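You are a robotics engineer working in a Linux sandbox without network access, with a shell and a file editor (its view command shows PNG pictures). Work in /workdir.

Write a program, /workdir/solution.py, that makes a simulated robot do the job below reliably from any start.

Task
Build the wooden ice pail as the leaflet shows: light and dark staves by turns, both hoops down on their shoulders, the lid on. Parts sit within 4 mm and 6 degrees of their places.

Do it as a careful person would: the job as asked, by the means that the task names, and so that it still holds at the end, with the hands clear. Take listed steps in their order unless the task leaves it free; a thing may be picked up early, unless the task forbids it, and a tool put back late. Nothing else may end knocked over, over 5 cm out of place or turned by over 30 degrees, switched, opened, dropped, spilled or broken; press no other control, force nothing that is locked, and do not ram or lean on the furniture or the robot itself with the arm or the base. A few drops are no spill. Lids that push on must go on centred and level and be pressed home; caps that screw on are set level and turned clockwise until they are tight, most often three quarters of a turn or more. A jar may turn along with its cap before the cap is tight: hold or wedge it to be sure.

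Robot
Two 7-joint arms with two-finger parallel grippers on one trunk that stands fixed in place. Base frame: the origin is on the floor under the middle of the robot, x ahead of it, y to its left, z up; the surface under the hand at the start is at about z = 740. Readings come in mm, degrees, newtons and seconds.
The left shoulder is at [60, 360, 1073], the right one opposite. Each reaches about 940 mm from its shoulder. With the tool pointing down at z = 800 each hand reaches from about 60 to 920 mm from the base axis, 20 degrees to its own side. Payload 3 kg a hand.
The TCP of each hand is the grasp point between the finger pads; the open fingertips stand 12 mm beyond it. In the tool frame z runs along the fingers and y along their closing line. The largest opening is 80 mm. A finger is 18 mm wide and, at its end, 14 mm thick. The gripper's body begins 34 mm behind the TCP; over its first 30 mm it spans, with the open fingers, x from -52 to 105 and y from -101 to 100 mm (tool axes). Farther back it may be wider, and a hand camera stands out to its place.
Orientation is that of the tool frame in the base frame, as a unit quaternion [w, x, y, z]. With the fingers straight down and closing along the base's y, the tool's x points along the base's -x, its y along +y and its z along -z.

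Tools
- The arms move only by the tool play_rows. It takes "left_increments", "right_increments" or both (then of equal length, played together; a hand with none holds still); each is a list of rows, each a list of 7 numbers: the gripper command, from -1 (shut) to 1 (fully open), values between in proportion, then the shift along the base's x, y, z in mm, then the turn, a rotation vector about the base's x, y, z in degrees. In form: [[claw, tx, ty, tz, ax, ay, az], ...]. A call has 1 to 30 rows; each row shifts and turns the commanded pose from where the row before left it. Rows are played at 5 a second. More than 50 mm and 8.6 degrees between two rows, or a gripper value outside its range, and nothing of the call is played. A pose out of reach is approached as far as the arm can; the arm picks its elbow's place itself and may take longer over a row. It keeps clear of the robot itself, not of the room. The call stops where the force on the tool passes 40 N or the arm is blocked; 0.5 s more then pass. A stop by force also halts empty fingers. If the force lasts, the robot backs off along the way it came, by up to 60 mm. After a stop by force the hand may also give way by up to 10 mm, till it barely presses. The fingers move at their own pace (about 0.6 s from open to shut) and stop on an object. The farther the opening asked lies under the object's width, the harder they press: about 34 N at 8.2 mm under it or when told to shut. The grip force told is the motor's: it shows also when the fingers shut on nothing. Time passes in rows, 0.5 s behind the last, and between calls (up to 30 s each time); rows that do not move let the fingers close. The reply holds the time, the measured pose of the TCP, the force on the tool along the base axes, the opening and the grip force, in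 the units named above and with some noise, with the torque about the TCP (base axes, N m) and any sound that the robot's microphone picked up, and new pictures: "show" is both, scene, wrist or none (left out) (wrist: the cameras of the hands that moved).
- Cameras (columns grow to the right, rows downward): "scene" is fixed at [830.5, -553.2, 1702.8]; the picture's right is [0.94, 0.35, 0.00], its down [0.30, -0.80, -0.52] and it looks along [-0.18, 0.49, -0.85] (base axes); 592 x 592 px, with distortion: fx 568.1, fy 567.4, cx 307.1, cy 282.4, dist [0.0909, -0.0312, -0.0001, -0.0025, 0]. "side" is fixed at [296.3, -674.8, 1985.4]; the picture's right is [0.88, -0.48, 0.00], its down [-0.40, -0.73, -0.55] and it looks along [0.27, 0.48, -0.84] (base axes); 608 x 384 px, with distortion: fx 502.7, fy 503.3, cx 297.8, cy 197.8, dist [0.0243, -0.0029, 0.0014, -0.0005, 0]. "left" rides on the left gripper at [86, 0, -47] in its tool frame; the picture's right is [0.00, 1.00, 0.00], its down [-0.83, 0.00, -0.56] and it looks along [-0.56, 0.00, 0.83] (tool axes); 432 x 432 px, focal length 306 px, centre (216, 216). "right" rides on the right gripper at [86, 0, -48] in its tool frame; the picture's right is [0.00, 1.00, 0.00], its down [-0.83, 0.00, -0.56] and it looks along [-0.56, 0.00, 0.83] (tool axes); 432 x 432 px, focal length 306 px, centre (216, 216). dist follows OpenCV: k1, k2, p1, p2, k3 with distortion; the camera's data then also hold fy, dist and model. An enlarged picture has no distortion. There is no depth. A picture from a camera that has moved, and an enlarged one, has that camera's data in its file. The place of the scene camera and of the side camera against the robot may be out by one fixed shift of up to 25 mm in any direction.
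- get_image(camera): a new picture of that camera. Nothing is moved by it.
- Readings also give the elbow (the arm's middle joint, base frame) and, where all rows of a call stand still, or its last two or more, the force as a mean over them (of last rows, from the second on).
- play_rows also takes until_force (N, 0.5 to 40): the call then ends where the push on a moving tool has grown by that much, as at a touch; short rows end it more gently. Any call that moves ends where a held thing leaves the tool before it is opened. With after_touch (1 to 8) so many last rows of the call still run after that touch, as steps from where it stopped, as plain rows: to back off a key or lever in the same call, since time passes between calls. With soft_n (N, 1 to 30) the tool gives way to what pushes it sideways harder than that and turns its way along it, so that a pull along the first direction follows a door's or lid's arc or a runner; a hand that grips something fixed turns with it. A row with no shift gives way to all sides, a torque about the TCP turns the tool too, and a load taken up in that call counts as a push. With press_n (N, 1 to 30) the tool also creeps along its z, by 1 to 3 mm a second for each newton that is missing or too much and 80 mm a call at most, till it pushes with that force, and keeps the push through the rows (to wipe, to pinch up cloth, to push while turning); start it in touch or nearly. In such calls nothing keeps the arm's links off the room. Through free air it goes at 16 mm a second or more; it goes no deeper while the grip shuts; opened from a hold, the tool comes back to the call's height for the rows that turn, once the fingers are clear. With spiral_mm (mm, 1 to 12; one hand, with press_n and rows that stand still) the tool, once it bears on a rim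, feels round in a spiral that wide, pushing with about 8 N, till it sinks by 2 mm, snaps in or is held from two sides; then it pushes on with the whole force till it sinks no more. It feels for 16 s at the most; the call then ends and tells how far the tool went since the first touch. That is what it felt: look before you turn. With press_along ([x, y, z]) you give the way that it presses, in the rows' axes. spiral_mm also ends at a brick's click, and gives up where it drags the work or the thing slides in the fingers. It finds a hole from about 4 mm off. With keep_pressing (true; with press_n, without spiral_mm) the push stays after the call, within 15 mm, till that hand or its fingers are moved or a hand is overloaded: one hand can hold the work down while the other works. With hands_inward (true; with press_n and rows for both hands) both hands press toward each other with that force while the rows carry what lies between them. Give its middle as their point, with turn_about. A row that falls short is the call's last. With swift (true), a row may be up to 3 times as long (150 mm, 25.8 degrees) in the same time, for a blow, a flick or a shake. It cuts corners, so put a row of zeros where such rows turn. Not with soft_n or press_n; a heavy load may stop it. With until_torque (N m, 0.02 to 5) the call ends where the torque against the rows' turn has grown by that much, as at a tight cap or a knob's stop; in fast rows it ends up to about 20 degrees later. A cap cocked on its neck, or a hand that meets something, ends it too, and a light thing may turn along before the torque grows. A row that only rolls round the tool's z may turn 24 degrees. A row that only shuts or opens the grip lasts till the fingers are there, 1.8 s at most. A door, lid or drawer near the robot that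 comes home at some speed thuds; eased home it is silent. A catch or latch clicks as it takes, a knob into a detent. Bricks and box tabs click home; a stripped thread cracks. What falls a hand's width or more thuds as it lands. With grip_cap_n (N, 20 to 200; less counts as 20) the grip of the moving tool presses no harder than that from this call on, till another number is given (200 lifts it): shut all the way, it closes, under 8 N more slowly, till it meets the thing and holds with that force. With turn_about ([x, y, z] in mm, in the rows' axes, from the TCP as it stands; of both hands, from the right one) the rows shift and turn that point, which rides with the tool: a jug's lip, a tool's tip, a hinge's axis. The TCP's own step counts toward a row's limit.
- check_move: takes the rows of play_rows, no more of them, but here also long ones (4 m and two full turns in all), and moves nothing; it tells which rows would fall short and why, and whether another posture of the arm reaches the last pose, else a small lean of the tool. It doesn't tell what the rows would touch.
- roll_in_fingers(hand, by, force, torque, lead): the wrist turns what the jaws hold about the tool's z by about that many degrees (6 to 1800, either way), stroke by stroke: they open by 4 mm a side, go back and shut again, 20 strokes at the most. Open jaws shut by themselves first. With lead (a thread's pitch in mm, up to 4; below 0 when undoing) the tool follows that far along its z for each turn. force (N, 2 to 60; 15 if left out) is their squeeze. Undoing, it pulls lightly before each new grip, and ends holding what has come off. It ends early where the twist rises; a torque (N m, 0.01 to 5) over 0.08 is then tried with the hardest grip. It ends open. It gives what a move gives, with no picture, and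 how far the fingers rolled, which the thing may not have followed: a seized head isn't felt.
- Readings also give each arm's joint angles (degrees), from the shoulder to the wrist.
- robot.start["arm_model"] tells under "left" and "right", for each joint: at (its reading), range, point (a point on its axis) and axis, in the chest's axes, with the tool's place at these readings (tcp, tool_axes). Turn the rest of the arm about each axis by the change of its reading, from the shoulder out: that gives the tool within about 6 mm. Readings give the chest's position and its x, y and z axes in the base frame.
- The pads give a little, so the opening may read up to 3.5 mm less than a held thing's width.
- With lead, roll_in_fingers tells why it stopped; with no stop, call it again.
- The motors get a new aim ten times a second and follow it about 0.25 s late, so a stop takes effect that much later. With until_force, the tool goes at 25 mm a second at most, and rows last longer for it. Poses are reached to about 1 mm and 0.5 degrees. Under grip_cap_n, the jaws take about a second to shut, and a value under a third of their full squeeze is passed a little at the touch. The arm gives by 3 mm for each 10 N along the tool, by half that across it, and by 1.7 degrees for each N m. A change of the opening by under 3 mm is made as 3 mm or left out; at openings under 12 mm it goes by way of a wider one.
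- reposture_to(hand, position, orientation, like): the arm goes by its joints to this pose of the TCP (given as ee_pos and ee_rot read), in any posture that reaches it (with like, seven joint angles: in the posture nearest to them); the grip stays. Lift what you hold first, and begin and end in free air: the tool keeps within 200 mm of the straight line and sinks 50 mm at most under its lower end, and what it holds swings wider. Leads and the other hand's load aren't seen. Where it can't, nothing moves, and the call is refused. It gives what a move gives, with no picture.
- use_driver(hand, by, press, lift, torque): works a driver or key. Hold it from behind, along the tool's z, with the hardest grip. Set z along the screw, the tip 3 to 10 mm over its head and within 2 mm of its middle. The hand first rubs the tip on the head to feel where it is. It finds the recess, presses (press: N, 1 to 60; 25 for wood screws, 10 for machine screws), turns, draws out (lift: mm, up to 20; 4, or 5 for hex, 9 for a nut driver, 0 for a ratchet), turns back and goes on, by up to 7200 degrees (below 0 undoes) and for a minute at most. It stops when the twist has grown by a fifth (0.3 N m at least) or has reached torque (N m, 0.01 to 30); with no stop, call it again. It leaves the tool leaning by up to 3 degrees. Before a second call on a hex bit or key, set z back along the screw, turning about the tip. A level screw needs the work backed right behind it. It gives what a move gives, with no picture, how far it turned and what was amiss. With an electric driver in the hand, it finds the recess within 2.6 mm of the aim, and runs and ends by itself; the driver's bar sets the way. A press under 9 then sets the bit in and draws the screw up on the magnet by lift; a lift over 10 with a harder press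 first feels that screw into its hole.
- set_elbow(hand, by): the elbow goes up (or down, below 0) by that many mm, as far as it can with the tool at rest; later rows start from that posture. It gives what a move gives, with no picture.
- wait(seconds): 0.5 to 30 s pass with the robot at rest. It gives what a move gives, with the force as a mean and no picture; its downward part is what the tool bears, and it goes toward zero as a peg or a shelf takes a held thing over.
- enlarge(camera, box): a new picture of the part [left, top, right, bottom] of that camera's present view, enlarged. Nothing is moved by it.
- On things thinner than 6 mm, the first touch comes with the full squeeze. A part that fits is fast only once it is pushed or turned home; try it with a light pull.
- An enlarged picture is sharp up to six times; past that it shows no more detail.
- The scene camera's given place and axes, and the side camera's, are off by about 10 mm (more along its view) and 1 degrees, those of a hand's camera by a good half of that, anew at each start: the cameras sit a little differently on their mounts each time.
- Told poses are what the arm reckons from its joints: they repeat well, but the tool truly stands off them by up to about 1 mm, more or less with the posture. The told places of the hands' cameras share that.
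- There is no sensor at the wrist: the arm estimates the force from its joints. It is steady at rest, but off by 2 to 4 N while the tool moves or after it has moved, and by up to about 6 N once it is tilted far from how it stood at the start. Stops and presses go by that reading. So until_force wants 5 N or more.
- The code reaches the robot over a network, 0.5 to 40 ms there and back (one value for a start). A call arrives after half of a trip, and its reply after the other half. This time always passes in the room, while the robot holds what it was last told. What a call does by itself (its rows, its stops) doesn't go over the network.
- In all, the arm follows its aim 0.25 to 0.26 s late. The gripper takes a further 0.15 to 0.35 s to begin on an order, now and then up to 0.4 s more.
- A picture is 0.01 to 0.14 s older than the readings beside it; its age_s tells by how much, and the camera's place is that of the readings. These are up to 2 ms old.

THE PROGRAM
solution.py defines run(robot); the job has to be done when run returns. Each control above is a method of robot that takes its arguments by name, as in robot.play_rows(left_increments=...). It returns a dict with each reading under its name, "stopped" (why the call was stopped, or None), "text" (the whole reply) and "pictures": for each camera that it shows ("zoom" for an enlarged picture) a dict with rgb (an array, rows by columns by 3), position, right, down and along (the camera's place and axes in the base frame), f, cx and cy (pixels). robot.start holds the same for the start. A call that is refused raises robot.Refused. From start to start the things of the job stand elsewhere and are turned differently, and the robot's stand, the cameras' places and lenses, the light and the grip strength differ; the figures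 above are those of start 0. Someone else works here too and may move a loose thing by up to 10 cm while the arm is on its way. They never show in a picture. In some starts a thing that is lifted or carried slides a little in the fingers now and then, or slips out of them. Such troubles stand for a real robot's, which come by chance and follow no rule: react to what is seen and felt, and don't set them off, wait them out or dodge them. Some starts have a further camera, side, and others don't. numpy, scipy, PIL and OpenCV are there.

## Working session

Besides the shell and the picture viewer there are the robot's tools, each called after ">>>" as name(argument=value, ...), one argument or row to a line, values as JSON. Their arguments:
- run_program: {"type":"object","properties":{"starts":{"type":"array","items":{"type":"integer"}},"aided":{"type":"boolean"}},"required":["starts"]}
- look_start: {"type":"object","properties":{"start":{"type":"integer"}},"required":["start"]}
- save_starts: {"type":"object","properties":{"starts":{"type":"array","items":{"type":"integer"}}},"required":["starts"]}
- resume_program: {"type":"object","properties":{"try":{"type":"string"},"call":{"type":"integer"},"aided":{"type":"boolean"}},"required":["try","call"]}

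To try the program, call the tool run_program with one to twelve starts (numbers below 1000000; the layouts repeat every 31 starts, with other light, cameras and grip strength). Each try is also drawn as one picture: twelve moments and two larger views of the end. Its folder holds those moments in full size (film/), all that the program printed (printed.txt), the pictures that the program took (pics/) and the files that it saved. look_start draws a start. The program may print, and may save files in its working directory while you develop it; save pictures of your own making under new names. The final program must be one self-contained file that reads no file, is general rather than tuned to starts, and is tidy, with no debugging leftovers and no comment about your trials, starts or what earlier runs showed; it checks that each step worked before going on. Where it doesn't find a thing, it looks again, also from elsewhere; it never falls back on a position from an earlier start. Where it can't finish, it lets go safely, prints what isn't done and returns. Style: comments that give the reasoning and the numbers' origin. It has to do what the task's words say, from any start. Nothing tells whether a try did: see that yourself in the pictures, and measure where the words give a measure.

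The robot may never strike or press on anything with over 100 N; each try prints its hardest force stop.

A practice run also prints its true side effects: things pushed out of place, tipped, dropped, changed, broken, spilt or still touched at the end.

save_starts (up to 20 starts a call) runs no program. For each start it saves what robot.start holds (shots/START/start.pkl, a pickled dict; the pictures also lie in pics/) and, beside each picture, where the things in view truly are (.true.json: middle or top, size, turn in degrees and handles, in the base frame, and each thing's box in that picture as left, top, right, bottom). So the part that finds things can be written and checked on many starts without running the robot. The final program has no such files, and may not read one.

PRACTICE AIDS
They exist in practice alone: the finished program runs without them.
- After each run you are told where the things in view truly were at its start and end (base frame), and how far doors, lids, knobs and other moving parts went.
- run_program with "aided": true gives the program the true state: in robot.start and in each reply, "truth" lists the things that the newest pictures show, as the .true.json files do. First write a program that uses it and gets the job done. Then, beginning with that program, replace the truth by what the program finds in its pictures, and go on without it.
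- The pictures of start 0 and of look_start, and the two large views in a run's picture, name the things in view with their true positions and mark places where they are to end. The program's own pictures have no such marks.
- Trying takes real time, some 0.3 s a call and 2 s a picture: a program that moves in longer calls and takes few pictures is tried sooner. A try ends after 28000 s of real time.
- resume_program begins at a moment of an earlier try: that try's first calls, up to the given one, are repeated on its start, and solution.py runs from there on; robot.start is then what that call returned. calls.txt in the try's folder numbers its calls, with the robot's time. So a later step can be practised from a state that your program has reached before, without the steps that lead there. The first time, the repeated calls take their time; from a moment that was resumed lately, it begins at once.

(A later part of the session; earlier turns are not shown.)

```bash
cd /workdir && cat src/70_job.py; cat dev/hooks.py dev/drop.py dev/drop2.py
```

```text
# ---------------------------------------------------------------- the job

ORDER = ('light stave', 'dark stave', 'black hoop', 'brass hoop', 'liner', 'drain plate', 'lid')
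TRIES = 9               # steps in a row that bring no part on, before giving up
LOOK_HEIGHT = 75.0      # from this far above a grip, the part is in the middle of the picture


def way_in(kind):
    """Offsets from a part's seat (in its own axes): where it is measured above the pail, and
    where it is lined up once more, just short of the tightest place."""
    if kind == 'stave':
        # 6 mm further out, its bevelled sides clear the neighbours by 2.3 mm.
        return (6, 0, STAVE_HEIGHT + 16), (6, 0, FOOT_TOP - GROOVE_FLOOR + 5)
    if kind == 'black hoop':        # it has to pass the upper shoulder, with 0.6 mm to spare
        return (0, 0, STAVE_HEIGHT - LOWER_SHOULDER + 26), (0, 0, UPPER_SHOULDER - LOWER_SHOULDER + 4)
    depth = {'brass hoop': STAVE_HEIGHT - UPPER_SHOULDER + 1, 'liner': PAIL_TOP - FOOT_TOP,
             'drain plate': LINER_HEIGHT - LINER_FLOOR, 'lid': LID_PLUG}[kind]
    return (0, 0, depth + 26), (0, 0, depth + 4)


class Job(Planner):
    # ---- taking and letting go

    def take(self, plan):
        """Brings open fingers down round the part and shuts them.  False if the part turns
        out to stand a little elsewhere, and the plan has to be made anew."""
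        part, arm, grip = plan.part, plan.arm, plan.grip
        planned, views = part.pose(), []
        above = backed(planned @ grip.T, LOOK_HEIGHT)
        above = raised(above, max(0.0, self.safe_height(arm, above) - above[2, 3]))
        # Someone may have moved it, so it is measured again: from 45 mm aside, where a
        # stave shows its face, and from just above.
        self.travel(arm, min((above @ pose((0, y, 0)) for y in (45, -45)), key=arm.stretch))
        arm.jaws(grip.coming)
        flat = has_fallen(planned) and part.kind == 'stave'
        for rise in (30.0, 5.0 if flat else 0.0):
            if not self.look_at(arm, part, views):
                part.lost = True
                raise Setback(f'the {part.name} is not where it was')
            if max(misfit(part.kind, planned, part.pose())) > 6:
                return False
            if len(views) == 1:
                arm.move(part.pose() @ inv(planned) @ above)
            if not arm.feel(backed(part.pose() @ grip.T, rise), 10, 5.0):
                raise Setback(f'the hand met something on its way down to the {part.name}')
        if flat:        # its edges may lie right on the board, so the fingertips feel for that
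            arm.put_down(backed(part.pose() @ grip.T, -4), 9)
        arm.jaws(0)
        part.tried.append(arm.aim)
        self.have(arm, part, grip, arm.aim)
        if not arm.holds():
            self.let_go(arm)
            raise Setback(f'the fingers missed the {part.name}')
        return True

    def have(self, arm, part, grip, source):
        part.put(inv(arm.at) @ part.pose(), PADS, arm.node)
        arm.held, arm.grip, arm.source, part.seat = part, grip, source, None

    def lift(self, arm):
        """Lifts the held part clear, slowly at first."""
        if not arm.feel(raised(arm.aim, 18), 15, 3.0):
            raise Setback(f'the {arm.held.name} did not come up: {arm.stopped}')
        arm.move(self.clear_above(arm), step=25.0)

    def tool_for(self, arm, place, offset=(0, 0, 0)):
        """The tool pose that puts the held part at an offset from a place."""
        return self.foot.pose() @ place @ pose(offset) @ inv(arm.held.node.T)

    def let_go(self, arm):
        arm.held.put(arm.held.pose(), LOOSE)
        arm.held = None
        arm.jaws(arm.grip.leaving)
        arm.feel(backed(arm.aim, 25), 10, 5.0)

    def check_held(self, arm):
        """Measures the held part from both hands."""
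        arm.settle()
        if arm.is_empty():
            raise Setback(f'the {arm.held.name} has slipped out')
        points = self.cloud([arm.held])
        return self.see_held(arm, [arm.picture(points, 15), self.from_other(arm, points)])

    def set_down(self, arm, place):
        """Stands the held part on the board."""
        self.travel(arm, self.tool_for(arm, place, (0, 0, 40)))
        self.check_held(arm)        # a stave stands only if it is let go within 5 degrees of upright
        arm.move(self.tool_for(arm, place, (0, 0, 40)))
        arm.put_down(self.tool_for(arm, place, (0, 0, -6)), 16)
        self.let_go(arm)
        self.park(arm)

    def stand_held(self, arm):
        """Stands the held part on a free spot, well away from the pail; False if there is none in reach."""
        plan = self.plan(arm.held, self.free_spots(arm.held, self.foot.middle() + circle(110, 0)))
        if plan:
            self.set_down(arm, plan.place)
        return bool(plan)

    def put_back(self, arm):
        """Puts the held part where it was taken from; but a holder is too narrow to be found blind."""
        arm.feel(self.clear_above(arm), 20, 5.0)
        if not (arm.held.kind == 'stave' and self.stand_held(arm)) and arm.source is not None:
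            self.travel(arm, raised(arm.source, 45))
            arm.put_down(arm.source, 15)

    def free_hands(self):
        """Puts down what is held, and draws both hands back."""
        for arm in sorted(self.arms, key=lambda arm: bool(arm.held)):
            if arm.held and not arm.is_empty():
                try:
                    self.put_back(arm)
                except Setback as setback:
                    print(f'While putting a part down: {setback}.')
            if arm.held:
                arm.held.lost = True
                self.let_go(arm)
            arm.feel(self.clear_above(arm), 20, 5.0)
        for arm in self.arms:
            self.park(arm)

    # ---- putting a part on the pail

    def measure(self, arm, held_too):
        """Measures the pail from the working hand, and perhaps the held part against it."""
        part = arm.held
        arm.settle()
        if not arm.holds():
            raise Setback(f'the {part.name} has slipped out')
        points = self.cloud(self.pail() + [part])
        views = [arm.picture(points, 6)]
        if not self.see_pail(views):
            raise Setback('the pail is not where it was')
        if held_too:
            views += filter(None, [self.watch(arm, points)])
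            if not self.see_held(arm, views):
                raise Setback(f'the {part.name} is not seen in the fingers')

    def lower(self, arm, place):
        """Brings the held part down from above the pail; True if it comes to bear at its seat's height."""
        kind = arm.held.kind
        high, low = way_in(kind)
        self.measure(arm, True)
        arm.move(self.tool_for(arm, place, high))
        if not arm.feel(self.tool_for(arm, place, low), 8, 5.0):
            return False
        # Low down, a stave is hidden by its neighbours, and only the pail can be measured.
        self.measure(arm, kind != 'stave')
        if not all(arm.feel(self.tool_for(arm, place, offset), 8, 1.5) for offset in (low, (0, 0, low[2]))):
            return False
        # Slowly past the mouth, and onto the seat with about 7 N.
        height = low[2]
        for stop, step in ((height - 10, 1.5), (3.0, 5.0), (-5.0, 1.0)):
            if stop < height and not arm.feel(self.tool_for(arm, place, (0, 0, stop)), 7, step):
                break
            height = min(height, stop)
        arm.ease()
        return arm.holds() and abs(arm.at[2, 3] - self.tool_for(arm, place)[2, 3]) < 1.8

    def withdraw(self, arm, place):
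        """Takes the held part back up the way it came."""
        if not arm.holds():
            raise Setback(f'the {arm.held.name} has slipped out')
        for offset in way_in(arm.held.kind)[::-1]:
            T = self.tool_for(arm, place, offset)
            rise = T[2, 3] - arm.aim[2, 3]
            if rise > 0 and not (arm.feel(raised(arm.aim, rise), 15, 5.0) and arm.feel(T, 15, 2.0)):
                raise Setback(f'the {arm.held.name} is stuck')

    def inspect(self, part, place):
        """Looks at the pail from both sides, and counts the part as seated only if it is seen there."""
        for arm in self.arms:
            self.park(arm)
        points = self.cloud(self.pail() + [part])
        self.arms[0].settle()
        views = [self.arms[0].picture(points, 10)]
        if not self.see_pail(views):
            raise Setback('the pail is not where it was')
        views += filter(None, [self.watch(self.arms[0], points)])
        part.put(place, PLACED, self.foot.node)
        rivals = scan(views, part.shape, [part.pose()], grid(span(6, 1.5), span(6, 1.5), np.arange(0, 50, 1.5)), 1.5,
                      [t for t in self.things() if t is not part])
        score = self.refit(views, part, rivals, PLACED)
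        off, angle = misfit(part.kind, place, part.node.T)
        if score < SURE or off > 2.5 or angle > 3.0:        # well inside the 4 mm and 6 degrees allowed
            part.put(part.pose(), LOOSE)
            part.lost = True
            raise Setback(f'the {part.name} is not seen in its place')
        part.seat = place
        if self.unseat_missing(views):
            raise Setback('a part has come off the pail')

    def add(self, plan):
        arm, place = plan.arm, plan.place
        if self.take(plan):
            self.lift(arm)
            self.travel(arm, self.tool_for(arm, place, way_in(plan.part.kind)[0]))
            for _ in range(3):
                if self.lower(arm, place):
                    self.let_go(arm)
                    self.inspect(plan.part, place)
                    return
                self.withdraw(arm, place)
            raise Setback(f'the {plan.part.name} does not go in')

    # ---- making room and reach

    def set_aside(self, part, keep_clear=np.zeros((0, 3))):
        """Stands a part upright on a free spot of the board."""
        plan = self.plan(part, self.free_spots(part, keep_clear))
        if not plan:
            raise Setback(f'no way to move the {part.name}')
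        if self.take(plan):
            self.lift(plan.arm)
            self.set_down(plan.arm, plan.place)

    def hand_over(self, arm):
        """Passes a stave to the other hand.  The two tools meet in a V over the board's front."""
        stave, taker, grip = arm.held, self.other(arm), second_grip(arm.grip)
        half = lean(inv(grip.T) @ arm.grip.T) / 2
        meeting = pose((self.board.middle()[0] - 110, 0, 0), tool_axes(90 * taker.side, half))
        mine = meeting @ inv(grip.T) @ inv(stave.node.T)
        rise = max(self.safe_height(taker, meeting), self.safe_height(arm, mine) - mine[2, 3])
        self.travel(arm, raised(mine, rise))
        taker.jaws(grip.coming)
        self.swing(taker, raised(meeting, rise) @ pose((0, 0, -110)))
        try:
            if not self.check_held(arm):
                raise Setback(f'the {stave.name} is not seen in the fingers')
            T = stave.pose() @ grip.T
            taker.move(T @ pose((0, 0, -70)))
            if not taker.feel(T, 10, 5.0):
                raise Setback(f'the second hand met something on its way to the {stave.name}')
            taker.jaws(0)
            if abs(taker.width() - grip.width) > 4:
                raise Setback(f'the second hand missed the {stave.name}')
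        except Setback:
            taker.jaws(grip.coming)
            taker.feel(raised(meeting, rise) @ pose((0, 0, -110)), 20, 5.0)
            raise
        self.have(taker, stave, grip, None)
        arm.held = None
        arm.jaws(arm.grip.leaving)
        arm.feel(arm.aim @ pose((0, 0, -90)), 10, 5.0)
        return taker

    def rescue(self, stave):
        """Stands a toppled stave up again.  A hand that takes it from above would have to lie
        flat on the board to do so, and passes it on to the other one."""
        plan = self.plan(stave, [inv(self.foot.pose()) @ stave.pose()], BLOCKER_COST)
        if not plan:
            raise Setback(f'no way to take the toppled {stave.name}')
        if plan.blockers:
            return self.set_aside(plan.blockers[0], self.hand_room(plan, STAVE_HEIGHT + 10))
        arm = plan.arm
        if self.take(plan):
            self.lift(arm)
            if swing_of(plan.grip) > 46:
                arm = self.hand_over(arm)
            if not self.stand_held(arm):
                raise Setback(f'no room to stand the {stave.name} up')

    def draw_pail(self, stave, way):
        """Slides the pail through some poses by a stave that stands in its groove."""
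        place, plan = stave.seat, self.plan(stave, [stave.seat])
        if not plan:
            raise Setback('no way to take hold of the pail')
        arm = plan.arm
        if self.take(plan):
            # The stave is raised 1.5 mm, so that it doesn't press the foot onto the board.
            for T in [self.foot.pose()] + way:
                if not arm.feel(T @ place @ pose((0, 0, 1.5)) @ inv(stave.node.T), 15, 3.0):
                    break
            self.foot.put(stave.pose() @ inv(place), STANDING)
            self.measure(arm, False)
            # The foot trails a little, so the stave is stood straight in it again.
            arm.put_down(self.tool_for(arm, place, (0, 0, -3)), 4.5)
            self.let_go(arm)
            self.drawn = True
        self.inspect(stave, place)

    # ---- the leaflet's steps

    def to_do(self):
        """The parts that aren't on the pail, in the leaflet's order; of staves a toppled one first, then the nearest."""
        return sorted((p for p in self.parts if p.seat is None),
                      key=lambda p: (ORDER.index(p.name), not has_fallen(p.pose()), norm(p.middle() - self.foot.middle())))

    def advance(self, part):
        """Puts a part on, or does what has to be done first."""
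        places = self.free_seats(part)
        for place in places:
            if max(misfit(part.kind, self.foot.pose() @ place, part.pose())) < 3:     # it has dropped right in
                return self.inspect(part, place)
        if has_fallen(part.pose()):
            return self.rescue(part) if part.kind == 'stave' else self.set_aside(part)
        # The far slots are beyond reach where the foot stands at first.
        better = self.work_place() if part.kind == 'stave' else None
        if better:
            way, lane, blockers = better
            if blockers:
                return self.set_aside(blockers[0], lane)
            places = [self.handle_seat()]
            for stave in self.pail()[1:]:
                if np.allclose(stave.seat, places[0]):
                    return self.draw_pail(stave, way)
        plan = self.plan(part, places, BLOCKER_COST)
        if not plan:
            return self.set_aside(part)
        if plan.blockers:
            return self.set_aside(plan.blockers[0], self.hand_room(plan, STAVE_HEIGHT + 10))
        return self.add(plan)

    def build(self):
        self.survey()
        fewest, tries, trouble = len(self.parts), 0, None
        while self.to_do():
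            if len(self.to_do()) < fewest:
                fewest, tries = len(self.to_do()), 0
            tries += 1
            if tries > TRIES:
                raise Setback(trouble or 'no headway')
            try:
                if trouble:
                    self.free_hands()
                    self.look_round()
                    trouble = None
                self.advance(self.to_do()[0])
            except Setback as setback:
                trouble = str(setback)
                print(f'Setback: {trouble}.')


def run(robot):
    job = Job(robot)
    try:
        job.build()
        print('The pail is built.')
    except (Setback, robot.Refused) as trouble:
        print(f'Not finished: {trouble}.  Not on the pail:', ', '.join(p.name for p in job.to_do()) or 'any part')
        try:
            job.free_hands()
        except (Setback, robot.Refused) as trouble:
            print(f'The hands could not be drawn back: {trouble}.')


# ======== DEV HOOKS ========
import pickle, time as _time, traceback, os, functools
np.set_printoptions(precision=2, suppress=True, linewidth=170)
_T0 = _time.time(); _LOG = open('log.txt', 'w'); _N = [0]; _J = [None]; _DEPTH = [0]
def note(*a):
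    r = _J[0].arms[0].robot
    print(f'[{r.n:4d} t{r.t:6.1f}]' + ' ' * _DEPTH[0], *a, file=_LOG, flush=True)
class Rec:
    def __init__(s, r): s.r = r; s.start = r.start; s.Refused = r.Refused; s.n = 0; s.t = 0; s.truth = None; s.pics = []; s.elbow = 0; s.relbow = 0
    def __getattr__(s, n):
        f = getattr(s.r, n)
        def g(**k):
            s.n += 1
            try: o = f(**k)
            except s.Refused as e: note('REFUSED', n, str(e)[:300]); raise
            s.t = o.get('time', s.t) or s.t
            if 'left_elbow' in o: s.elbow = max(s.elbow, o['left_elbow'][1]); s.relbow = min(s.relbow, o['right_elbow'][1])
            if o.get('truth'): s.truth = o['truth']
            if n in ('get_image', 'enlarge'): s.pics.append((s.n, list(o['pictures'].values())[0]))
            if o.get('stopped'):
                h = 'left' if 'left_increments' in k else 'right'
                note('STOP', o['stopped'][10:75], o.get(h + '_contact_force'), o.get(h + '_ee_pos'), 'w', o.get(h + '_grip_width'), *([o.get(h + '_elbow'), o.get(h + '_joint angles')] if 'asked' not in o['stopped'] else []), [l for l in o['text'].split('\n') if 'sound' in l or 'heard' in l])
            elif n == 'check_move' and 'every row' not in o['text']: note('check', o['text'][:200].replace('\n', ' '))
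            elif 'text' in o and n == 'play_rows':
                ex = [l for l in o['text'].split('\n') if any(w in l for w in ('sound', 'heard', 'short'))]
                if ex: note('TEXT', ex)
            return o
        return g
_CASES = []
def _overlay(view, things, others, tag, n):
    j = _J[0]; r = j.arms[0].robot; arm = [a for a in j.arms if a.mount is view.mount][0]
    _CASES.append(dict(n=n, tag=tag, pic=view.index, tool=view.tool.T.copy(), mount=view.mount.T.copy(), arm=arm.name, width=arm.width(), subject=j.things().index(things[0]),
                       things=[(t.name, t.kind, t.pose().copy(), t.seat) for t in j.things()]))
    k = 1.5
    im = cv2.resize(view.rgb, None, fx=k, fy=k, interpolation=cv2.INTER_CUBIC)
    for t in things:
        e = view.edges_of(t, others)
        if len(e[0]) < 3: continue
        m = Match(view, t, e, 2, 1)
        u = view.pixels(apply(inv(view.camera()) @ t.pose(), e[0]))
        for p, h in zip(u, m.hits):
            cv2.circle(im, tuple(int(round(v * 16)) for v in (p + 0.5) * k - 0.5), 14, (0, 255, 0) if h else (255, 0, 0), -1, cv2.LINE_AA, 4)
    cv2.imwrite(f'o{n:04d}_{tag}.jpg', im[::-1, ::-1, ::-1], [cv2.IMWRITE_JPEG_QUALITY, 85])
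def _v(T): return to_vector(T)
def _wrap(cls, name, after=None, before=None):
    if not hasattr(cls, name): return
    f = getattr(cls, name)
    @functools.wraps(f)
    def g(self, *a, **k):
        if before: before(self, *a, **k)
        _DEPTH[0] += 1
        try: r = f(self, *a, **k)
        except Setback as e:
            if not getattr(e, 'noted', 0): note('SETBACK in', name, e, _sups()); e.noted = 1; _flush(_J[0], _J[0].things(), 'fail') if _J[0].things() else 0
            raise
        finally: _DEPTH[0] -= 1
        if after: after(self, r, *a, **k)
        return r
    setattr(cls, name, g)
_last = {}
_pic = Arm.picture
def _picture(self, *a, **k):
    v = _pic(self, *a, **k); v.index = len(self.robot.pics) - 1; _last.setdefault('views', []).append((self.robot.n, v)); return v
Arm.picture = _picture
_sup = support
def support(*a, **k):
    r = _sup(*a, **k); _last.setdefault('sup', []).append(round(float(r), 2)); return r
def _sups():
    s = _last.pop('sup', []); return s if len(s) < 9 else s[:4] + ['..'] + s[-4:]
def _after_measure(s, r, arm, held_too):
    p = arm.held; place = _last['place']
    note('meas', held_too, 'off', _v(inv(s.foot.pose() @ place) @ p.pose()), 'inhand', _v(p.node.T @ inv(_last['grip0'])), 'foot', _v(s.foot.pose())[[0, 1, 2, 5]], _sups(), 'F', arm.read('contact_force'))
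    _flush(s, [p] + s.pail(), 'meas')
def _flush(s, things, tag):
    for n, v in _last.pop('views', []): _overlay(v, things, s.things(), tag, n)
def _after_look(s, r, arm, part, views):
    note('look', part.name, r, _v(part.pose()), _sups())
    _flush(s, [part], 'look')
def _after_lift(s, r, plan):
    arm, part = plan.arm, plan.part
    if not r: return note('take: moved')
    note('took', part.name, 'w', arm.width(), 'f', arm.read('finger_force'), 'inhand', _v(part.node.T @ inv(_last['grip0'])), _sups(), 'F', arm.read('contact_force'))
    _flush(s, [part], 'took')
def _after_inspect(s, r, part, place):
    note('inspect', part.name, _v(inv(s.foot.pose() @ place) @ part.pose()), 'foot', _v(s.foot.pose())[[0, 1, 2, 5]], _sups())
    _flush(s, [part] + [p for p in s.pail() if p is not part], 'insp')
def _after_lower(s, r, arm, place):
    note('lower', r, 'off', _v(inv(s.foot.pose() @ place) @ arm.held.pose()), 'F', arm.read('contact_force'), arm.read('wrist_torque'))
def _after_plan(s, r, part, places, *a):
    if not r: note('plan none', part.name); return
    arm, grip, place = r.arm, r.grip.T, r.place; _last['grip0'] = inv(grip); _last['place'] = place
    pick, put = part.pose() @ grip, s.foot.pose() @ place @ grip
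    note('plan', part.name, arm.name, 'cost %.1f' % r.cost, 'slot %.0f' % heading(place[:3, 0]), (s.foot.pose() @ place)[:2, 3], 'yaw %.0f>%.0f' % (arm.angles(pick)[0], arm.angles(put)[0]), 'tilt %.0f>%.0f' % (180 - lean(pick), -arm.angles(put)[1][1]), 'stretch %.0f %.0f' % (arm.stretch(pick), arm.stretch(put)), [b.name for b in r.blockers])
def _after_survey(s, r):
    for t in s.things(): note(t.name, _v(t.pose()))
    _flush(s, s.things(), 'survey')
def _checkpoint(s, part):
    robots = [a.robot for a in s.arms]; replies = [a.reply for a in s.arms]
    for a in s.arms: a.robot = a.reply = None
    state = {'mounts': [a.mount.T for a in s.arms], 'claws': [a.claw for a in s.arms], 'things': [(t.name, t.kind, t.node.T, t.seat) for t in s.things()]}
    for a, r, q in zip(s.arms, robots, replies): a.robot, a.reply = r, q
    pickle.dump(state, open(f'state{robots[0].n:04d}.pkl', 'wb'))
    note('=== add', part.name)
_wrap(Job, 'measure', _after_measure); _wrap(Job, 'look_at', _after_look); _wrap(Job, 'take', _after_lift); _wrap(Job, 'lift'); _wrap(Job, 'rescue', None, lambda s, p: note('RESCUE', p.name, _v(p.pose()), 'lean %.0f' % lean(p.pose()))); _wrap(Job, 'put_back', None, lambda s, a: note('put back')); _wrap(Job, 'add'); _wrap(Job, 'draw_pail', None, lambda s, p, w: note('draw to', _v(w[0])[5], _v(w[-1]), 'from', _v(s.foot.pose()))); _wrap(Job, 'set_aside', lambda s, r, p, *a: (note('set aside', p.name, _v(p.pose()), _sups()), _flush(s, [p], 'aside'))); _wrap(Job, 'free_hands', lambda s, r: note('hands free')); _wrap(Job, 'look_round', _after_survey); _wrap(Job, 'inspect', _after_inspect); _wrap(Job, 'reach_for'); _wrap(Job, 'plan', _after_plan)
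_wrap(Job, 'survey', _after_survey); _wrap(Job, 'advance', None, _checkpoint)
_wrap(Job, 'calibrate', lambda s, r: note('calib', r, [_v(inv(TOLD_MOUNT) @ a.mount.T) for a in s.arms], _v(s.foot.pose()), _sups()))
_wrap(Job, 'find_foot', lambda s, r, v: note('foot', r and _v(r.pose()), _sups()))
_wrap(Job, 'find_board', lambda s, r, v: note('board', r and _v(r.pose()), _sups()))
_wrap(Job, 'find_staves', lambda s, r, v: note('staves', r, _sups()))
_wrap(Job, 'find', lambda s, r, p, *a, **k: note('find', p.name, r, _v(p.pose()), sorted(_last.pop('sup', []))[::-1][:6]))
_wrap(Job, 'lower', _after_lower)
_wrap(Arm, 'reposture', lambda s, r, T, *a: note('swung', s.name, r, T[:3, 3], s.read('joint angles'), s.read('elbow')) if abs(T[0, 3] - 500) > 0.01 or not r else 0)
_wrap(Job, 'find_again', lambda s, r, p, v: note('again', p.name, 'LOST' if p.lost else 'found', p.middle(), 'lean %.0f' % lean(p.pose()), 'xz %.2f' % p.pose()[2, 0], sorted(_last.pop('sup', []))[::-1][:6]), lambda s, p, v: _last.pop('sup', 0))
_wrap(Job, 'hand_over', lambda s, r, a: note('handed', r.width(), r.read('contact_force'), _v(r.held.node.T @ r.grip.T)), lambda s, a: note('hand over from', a.name, _v(a.grip.T), 'to', _v(second_grip(a.grip).T)))
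_wrap(Job, 'check_held', lambda s, r, a: (note('check held', r, _v(a.held.node.T @ a.grip.T), _sups(), 'w', a.width()), _flush(s, [a.held], 'held')))
_wrap(Job, 'set_down', lambda s, r, a, p: note('set down'))
def _parts_support(s, views):
    ms = pair_up(list(itertools.product(views, s.pail()[1:])), s.things(), 2, 1)
    note('PARTS', ' '.join('%s %.2f/%d' % (p.name[:2], _sup(ms, p), sum(m.share.sum() for m in ms if m.thing is p)) for p in s.pail()[1:]))
_wrap(Job, 'unseat_missing', lambda s, r, v: _last.pop('sup', 0), _parts_support)
_init = Job.__init__
def _job_init(self, robot):
    _J[0] = self; _init(self, robot)
Job.__init__ = _job_init
_run = run
def run(robot):
    r = Rec(robot)
    try: _run(r)
    except Exception: traceback.print_exc(); note(traceback.format_exc())
    finally:
        pickle.dump(r.pics, open('pics.pkl', 'wb')); pickle.dump(_CASES, open('cases.pkl', 'wb'))
        print('calls', r.n, 'pics', len(r.pics), 'robot time', r.t, 'real %.0f' % (_time.time() - _T0), 'cpu %.0f' % _time.process_time(), 'elbows', r.elbow, r.relbow)

# ---- deliberate drops (development only)
_rng = np.random.default_rng(int(abs(hash(str(_time.time()))) % 1e9)); _DROP = {}
_play = Arm.play
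def _drop_play(self, poses, **o):
    if _DROP.get('arm') is self:
        _DROP['call'] += 1
        if _DROP['call'] == _DROP['at']:
            r = min(int(_DROP['frac'] * len(poses)), len(poses) - 1, 26); poses = poses[:r + 3]; rows = self.rows(poses)
            for row in rows[r:]: row[0] = (self.width() + 8) / 40 - 1
            self.reply = self.robot.play_rows(**{self.name + '_increments': rows}); self.at = self.aim = self.measured()
            self.play([self.aim]) if not _DROP.clear() else 0
            note('DROPPED', self.held.name, 'near', poses[r][:3, 3])
            raise Setback('dropped on purpose')
    return _play(self, poses, **o)
Arm.play = _drop_play
_lift = Job.lift
def _drop_lift(self, arm):
    p = arm.held; p.drops = getattr(p, 'drops', 0); _DROP.clear()
    if _rng.random() < drop_chance(self, p):
        p.drops += 1
        _DROP.update(arm=arm, call=0, at=2 if _rng.random() < LIFT_SHARE else 3, frac=_rng.uniform(0.05, 0.95))
    _lift(self, arm)
Job.lift = _drop_lift
LIFT_SHARE = 0.0
def drop_chance(s, p): return 1.0 if p.kind == 'stave' and p.drops < 1 and not s.drawing else 0
Job.drawing = False
_to_do = Job.to_do
Job.to_do = lambda s: [p for p in _to_do(s) if p.kind == 'stave'] if len(s.pail()) < 6 else []
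```

```bash
cd /workdir && cat dev/fake.py dev/t8.py dev/t9.py dev/t10.py dev/t4.py; cat /tmp/ed.py; ls runs | tail -30
```

```text
exec(open('/workdir/dev/lib.py').read())
import json
class Fake:
    class Refused(Exception): pass
    start=pickle.load(open('/workdir/shots/0/start.pkl','rb'))
def job_from_state(f):
    s=Job(Fake()); st=pickle.load(open(f,'rb'))
    for a,T in zip(s.arms,st['mounts']): a.mount.T=T
    ts=[Part(n,k,T) for n,k,T,seat in st['things']]
    s.board,s.foot,s.parts=ts[0],ts[1],ts[2:]
    for t,(n,k,T,seat) in zip(ts,st['things']):
        t.seat=seat
        if seat is not None: t.put(seat,SEATED,s.foot.node)
    return s
Bench.make_way=lambda s,a:None
Arm.can_follow=lambda s,t:True
def truth(n):
    out={}
    for f in glob.glob(f'/workdir/shots/{n}/**/*.true.json',recursive=True):
        d=json.load(open(f)); d=d if isinstance(d,list) else d['things']
        for t in d:
            if 'centre' in t: out[(t['name'],round(t['centre'][0]),round(t['centre'][1]))]=t
    return list(out.values())
def job_from_truth(n):
    s=Job(Fake()); ts=truth(n)
    L=sorted([t for t in ts if t['name']=='light stave'],key=lambda t:t['centre'][1]); yaw=L[0]['yaw']+90
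    B=pose((*L[0]['centre'][:2],BOARD_Z),rot('z',yaw))@pose((115.5,-105,0))
    s.board=Part('board','board',B)
    for k,h in enumerate(HOLDERS): s.parts.append(Part('light stave' if k<4 else 'dark stave','stave',B@pose(h+(6.5,0,0),rot('z',180))))
    names={'pail foot':'foot','black hoop':'black hoop','brass hoop':'brass hoop','steel liner':'liner','drain plate':'drain plate','pail lid':'lid'}
    for t in ts:
        if t['name'] in names:
            k=names[t['name']]; y=t['yaw'] if k!='foot' else 15+wrap(t['yaw']-15,45)
            p=Part(k,k,pose((*t['centre'][:2],BOARD_Z),rot('z',y)))
            if k=='foot': s.foot=p
            else: s.parts.append(p)
    assert len(s.parts)==13,(n,len(s.parts))
    for a in s.arms: a.at=a.aim=pose((500,-330*a.side,1090),tool_axes(40*a.side,28))
    return s
exec(open('/workdir/dev/fake.py').read())
import copy
def stages(n):
    """Yields the job before each stave is taken, with the plan."""
    s=job_from_truth(n)
    for _ in range(30):
        part=s.to_do()[0]
        if part.kind!='stave': return
        def aside(p,keep=np.zeros((0,3))):
            pl=s.plan(p,s.free_spots(p,keep))
            if pl: p.put(s.foot.pose()@pl.place,LOOSE)
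            return pl
        b=s.work_place(); places=s.free_seats(part)
        if b:
            if b[2]:
                if aside(b[2][0],b[1]): continue
                return
            places=[s.handle_seat()]
            if any(np.allclose(p.seat,places[0]) for p in s.pail()[1:]):
                s.foot.put(b[0][-1],STANDING); s.drawn=True; continue
        pl=s.plan(part,places,BLOCKER_COST)
        if not pl or pl.blockers:
            if (aside(pl.blockers[0],s.hand_room(pl,120)) if pl else aside(part)): continue
            return
        yield s,pl
        part.put(pl.place,SEATED,s.foot.node); part.seat=pl.place
def fall(s,pl,rng):
    part=pl.part; g=Ground([t for t in s.things() if t is not part]); a,b=part.middle(),apply(s.foot.pose()@pl.place,part.shape.middle)
    for _ in range(300):
        p=a+np.clip(rng.uniform(-0.3,1.3),0,1)*(b-a); h=rng.uniform(0,360); p=p+rng.uniform(35,85)*direction(h)
        if rng.random()<0.4: h+=rng.normal(0,45)
        face=rng.choice([0,180]); best=None
        for tip in np.arange(56.25,125,11.25):
            for roll in (-15,0,15):
                T=pose(p,rot('z',h)@rot('y',tip+(3 if face==0 else 0))@rot('z',face+roll))@pose(-part.shape.middle)
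                P=apply(T,part.shape.cloud); i,j=g.cells(P).T; T=raised(T,(g.height[i,j]-P[:,2]).max())
                z=apply(T,(5.6,0,49))[2]
                if best is None or z<best[0]: best=(z,T)
        z,T=best
        if z<BOARD_Z+36 and apply(inv(s.board.pose()),p)[0]>-195: return T
if __name__=='__main__':
    out=[]
    for n in range(int(sys.argv[1]),31,2):
        rng=np.random.default_rng(n)
        for s,pl in stages(n):
            T=fall(s,pl,rng)
            if T is not None: out.append(dict(n=n,drawn=s.drawn,k=s.things().index(pl.part),T=T,things=[(t.name,t.kind,t.pose().copy(),t.seat) for t in s.things()]))
        print(n,len(out),flush=True)
    pickle.dump(out,open(f'/workdir/dev/falls{sys.argv[1]}.pkl','wb'))
exec(open('/workdir/dev/plot.py').read().split("if __name__=='__main__':\n    ims")[0])
def job_of_fall(c):
    s=Job(Fake()); ts=[Part(n,k,T) for n,k,T,seat in c['things']]
    s.board,s.foot,s.parts=ts[0],ts[1],ts[2:]; s.drawn=c['drawn']
    for t,(n,k,T,seat) in zip(ts,c['things']):
        t.seat=seat
        if seat is not None: t.put(seat,SEATED,s.foot.node)
    for a in s.arms: a.at=a.aim=pose((500,-330*a.side,1090),tool_axes(40*a.side,28))
    p=ts[c['k']]; p.put(c['T'],ANYHOW); return s,p
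def falls(): return pickle.load(open('/workdir/dev/falls0.pkl','rb'))+pickle.load(open('/workdir/dev/falls1.pkl','rb'))
def feas(s,p):
    T=p.pose(); g=Ground([s.board]+s.pail()); out=[]
    loose=[q for q in s.parts if q.seat is None and q is not p]
    for z,thick in ((10,13),(22,13),(34,13),(55,10.5),(66,10.5),(77,10.5),(99,8.1)):
        for th in range(-180,180,15):
            for yaw in (0,180):
                R=rot('y',th)@tool_axes(yaw); G=pose(np.array((thick,0,z))-2.5*R[:,2],R); P=T@G
                if lean(P)<130 or abs(th)<30 or abs(th)>150: continue
                soles=apply(P,grid((-9,9),(-50,-38,-25,25,38,50),[12])); i,j=g.cells(soles).T
                lift=max(0,(g.height[i,j]-soles[:,2]).max()+1.2)
                P=raised(P,lift)
                E=apply(inv(P)@T,(thick,0,z))
                if max(abs(E[0])-9,E[2]-12)>4: continue
                st=min(s.strain(a,P,P[2,3]+150) for a in s.arms)
                if st==np.inf: continue
                gaps=s.gaps(P,72,p,T); bl=[q for q in loose if gaps[q]<3]
                if min(v for t,v in gaps.items() if t not in bl)<1: continue
                out.append((z,90-abs(th),round(180-lean(P)),len(bl),[b.kind for b in bl],np.sign(R[2,0])))
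    return out
if __name__=='__main__':
    cs=falls(); res={}
    for i in range(int(sys.argv[1]),len(cs),2):
        s,p=job_of_fall(cs[i]); res[i]=feas(s,p)
    pickle.dump(res,open(f'/tmp/feas{sys.argv[1]}.pkl','wb'))
exec(open('/workdir/dev/t9.py').read().split("if __name__=='__main__':\n    cs=falls")[0])
cs=falls(); res={}
for i in [int(a) for a in sys.argv[2:]] or range(int(sys.argv[1]),len(cs),2):
    s,p=job_of_fall(cs[i]); t=time.time()
    pl=s.plan(p,[inv(s.foot.pose())@p.pose()],BLOCKER_COST)
    if not pl: print(i,'NONE',flush=True); continue
    g=second_grip(pl.grip) if swing_of(pl.grip)>46 else None
    aside=[bool(s.plan(b,s.free_spots(b,s.hand_room(pl,120)))) for b in pl.blockers]
    print(i,'cost %.0f'%pl.cost,pl.arm.name,'z %.0f swing %.0f tilt %.0f'%(pl.grip.T[2,3],swing_of(pl.grip),180-lean(p.pose()@pl.grip.T)),'direct' if g is None else 'B z %.0f swing %.0f V %.0f'%(g.T[2,3],swing_of(g),lean(inv(g.T)@pl.grip.T)),[b.name for b in pl.blockers],aside,'%.0fs'%(time.time()-t),flush=True)
exec(open('/workdir/dev/fake.py').read())
def sim(n,seed=None):
    s=job_from_truth(n); out=[]
    if seed is not None:
        rng=np.random.default_rng(seed); p=rng.choice([s.foot]+s.parts[8:])
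        for _ in range(200):
            d=rng.uniform(50,100)*direction(rng.uniform(0,360)); T=pose(d)@p.pose()@turned('z',rng.uniform(-10,10))
            c=apply(T,p.shape.cloud)[::7]; o=s.cloud([t for t in s.things() if t is not p])[::3]
            if abs(apply(inv(s.board.pose()),T[:3,3])[:2]/(BOARD_HALF-35)).max()<1 and T[0,3]<900 and min(norm(o[:,:2]-q[:2],axis=1).min() for q in c)>8: p.put(T,LOOSE); out.append(f'[{p.name} {d[:2].round()}]'); break
    for _ in range(30):
        if not s.to_do(): break
        part=s.to_do()[0]
        def aside(p,keep=np.zeros((0,3))):
            pl=s.plan(p,s.free_spots(p,keep))
            if not pl: out.append('NO ASIDE '+p.name); return False
            p.put(s.foot.pose()@pl.place,LOOSE); out.append('<%s %.0f %.0f c%.0f>'%(p.name,*p.middle()[:2],pl.cost)); return True
        b=s.work_place() if part.kind=='stave' else None; places=s.free_seats(part)
        if b:
            if b[2]:
                if aside(b[2][0],b[1]): continue
                break
            places=[s.handle_seat()]
            if any(np.allclose(p.seat,places[0]) for p in s.pail()[1:]):
                T=b[0][-1]; out.append('(%.0f>%.0f>%.0f %.0f %.0f)'%(heading(s.foot.pose()[:3,0]),heading(b[0][0][:3,0]),heading(T[:3,0]),*T[:2,3])); s.foot.put(T,STANDING); s.drawn=True; continue
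        pl=s.plan(part,places,BLOCKER_COST)
        if not pl or pl.blockers:
            if (aside(pl.blockers[0],s.hand_room(pl,120)) if pl else aside(part)): continue
            break
        part.put(pl.place,SEATED,s.foot.node); part.seat=pl.place
        out.append('%.0f'%pl.cost+('' if part.kind=='stave' else pl.arm.name[0])+('@%.0f'%heading(pl.place[:3,0]) if 'hoop' in part.kind else ''))
    return out+['FAIL']*bool(s.to_do())
if __name__=='__main__':
    for n in range(int(sys.argv[1]),31,2): print(n,*sim(n,None if len(sys.argv)<3 else n+100*int(sys.argv[2])),flush=True)
def sub(p,a,b):
    p='/workdir/'+p; s=open(p).read(); assert s.count(a)==1,(p,s.count(a),a); open(p,'w').write(s.replace(a,b))
def between(p,a,b,new):
    p='/workdir/'+p; s=open(p).read(); i=s.index(a); j=s.index(b,i) if b else len(s); open(p,'w').write(s[:i]+new+s[j:])
016_start0
017_start0
018_start10
018_start11
018_start14
018_start2
018_start22
018_start28
019_start10
019_start11
019_start12
019_start14
019_start18
019_start21
019_start28
019_start30
020_start11
020_start12
020_start14
020_start22
020_start25
020_start28
020_start4
020_start9
021_start11
021_start14
021_start21
021_start25
021_start30
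021_start9
```

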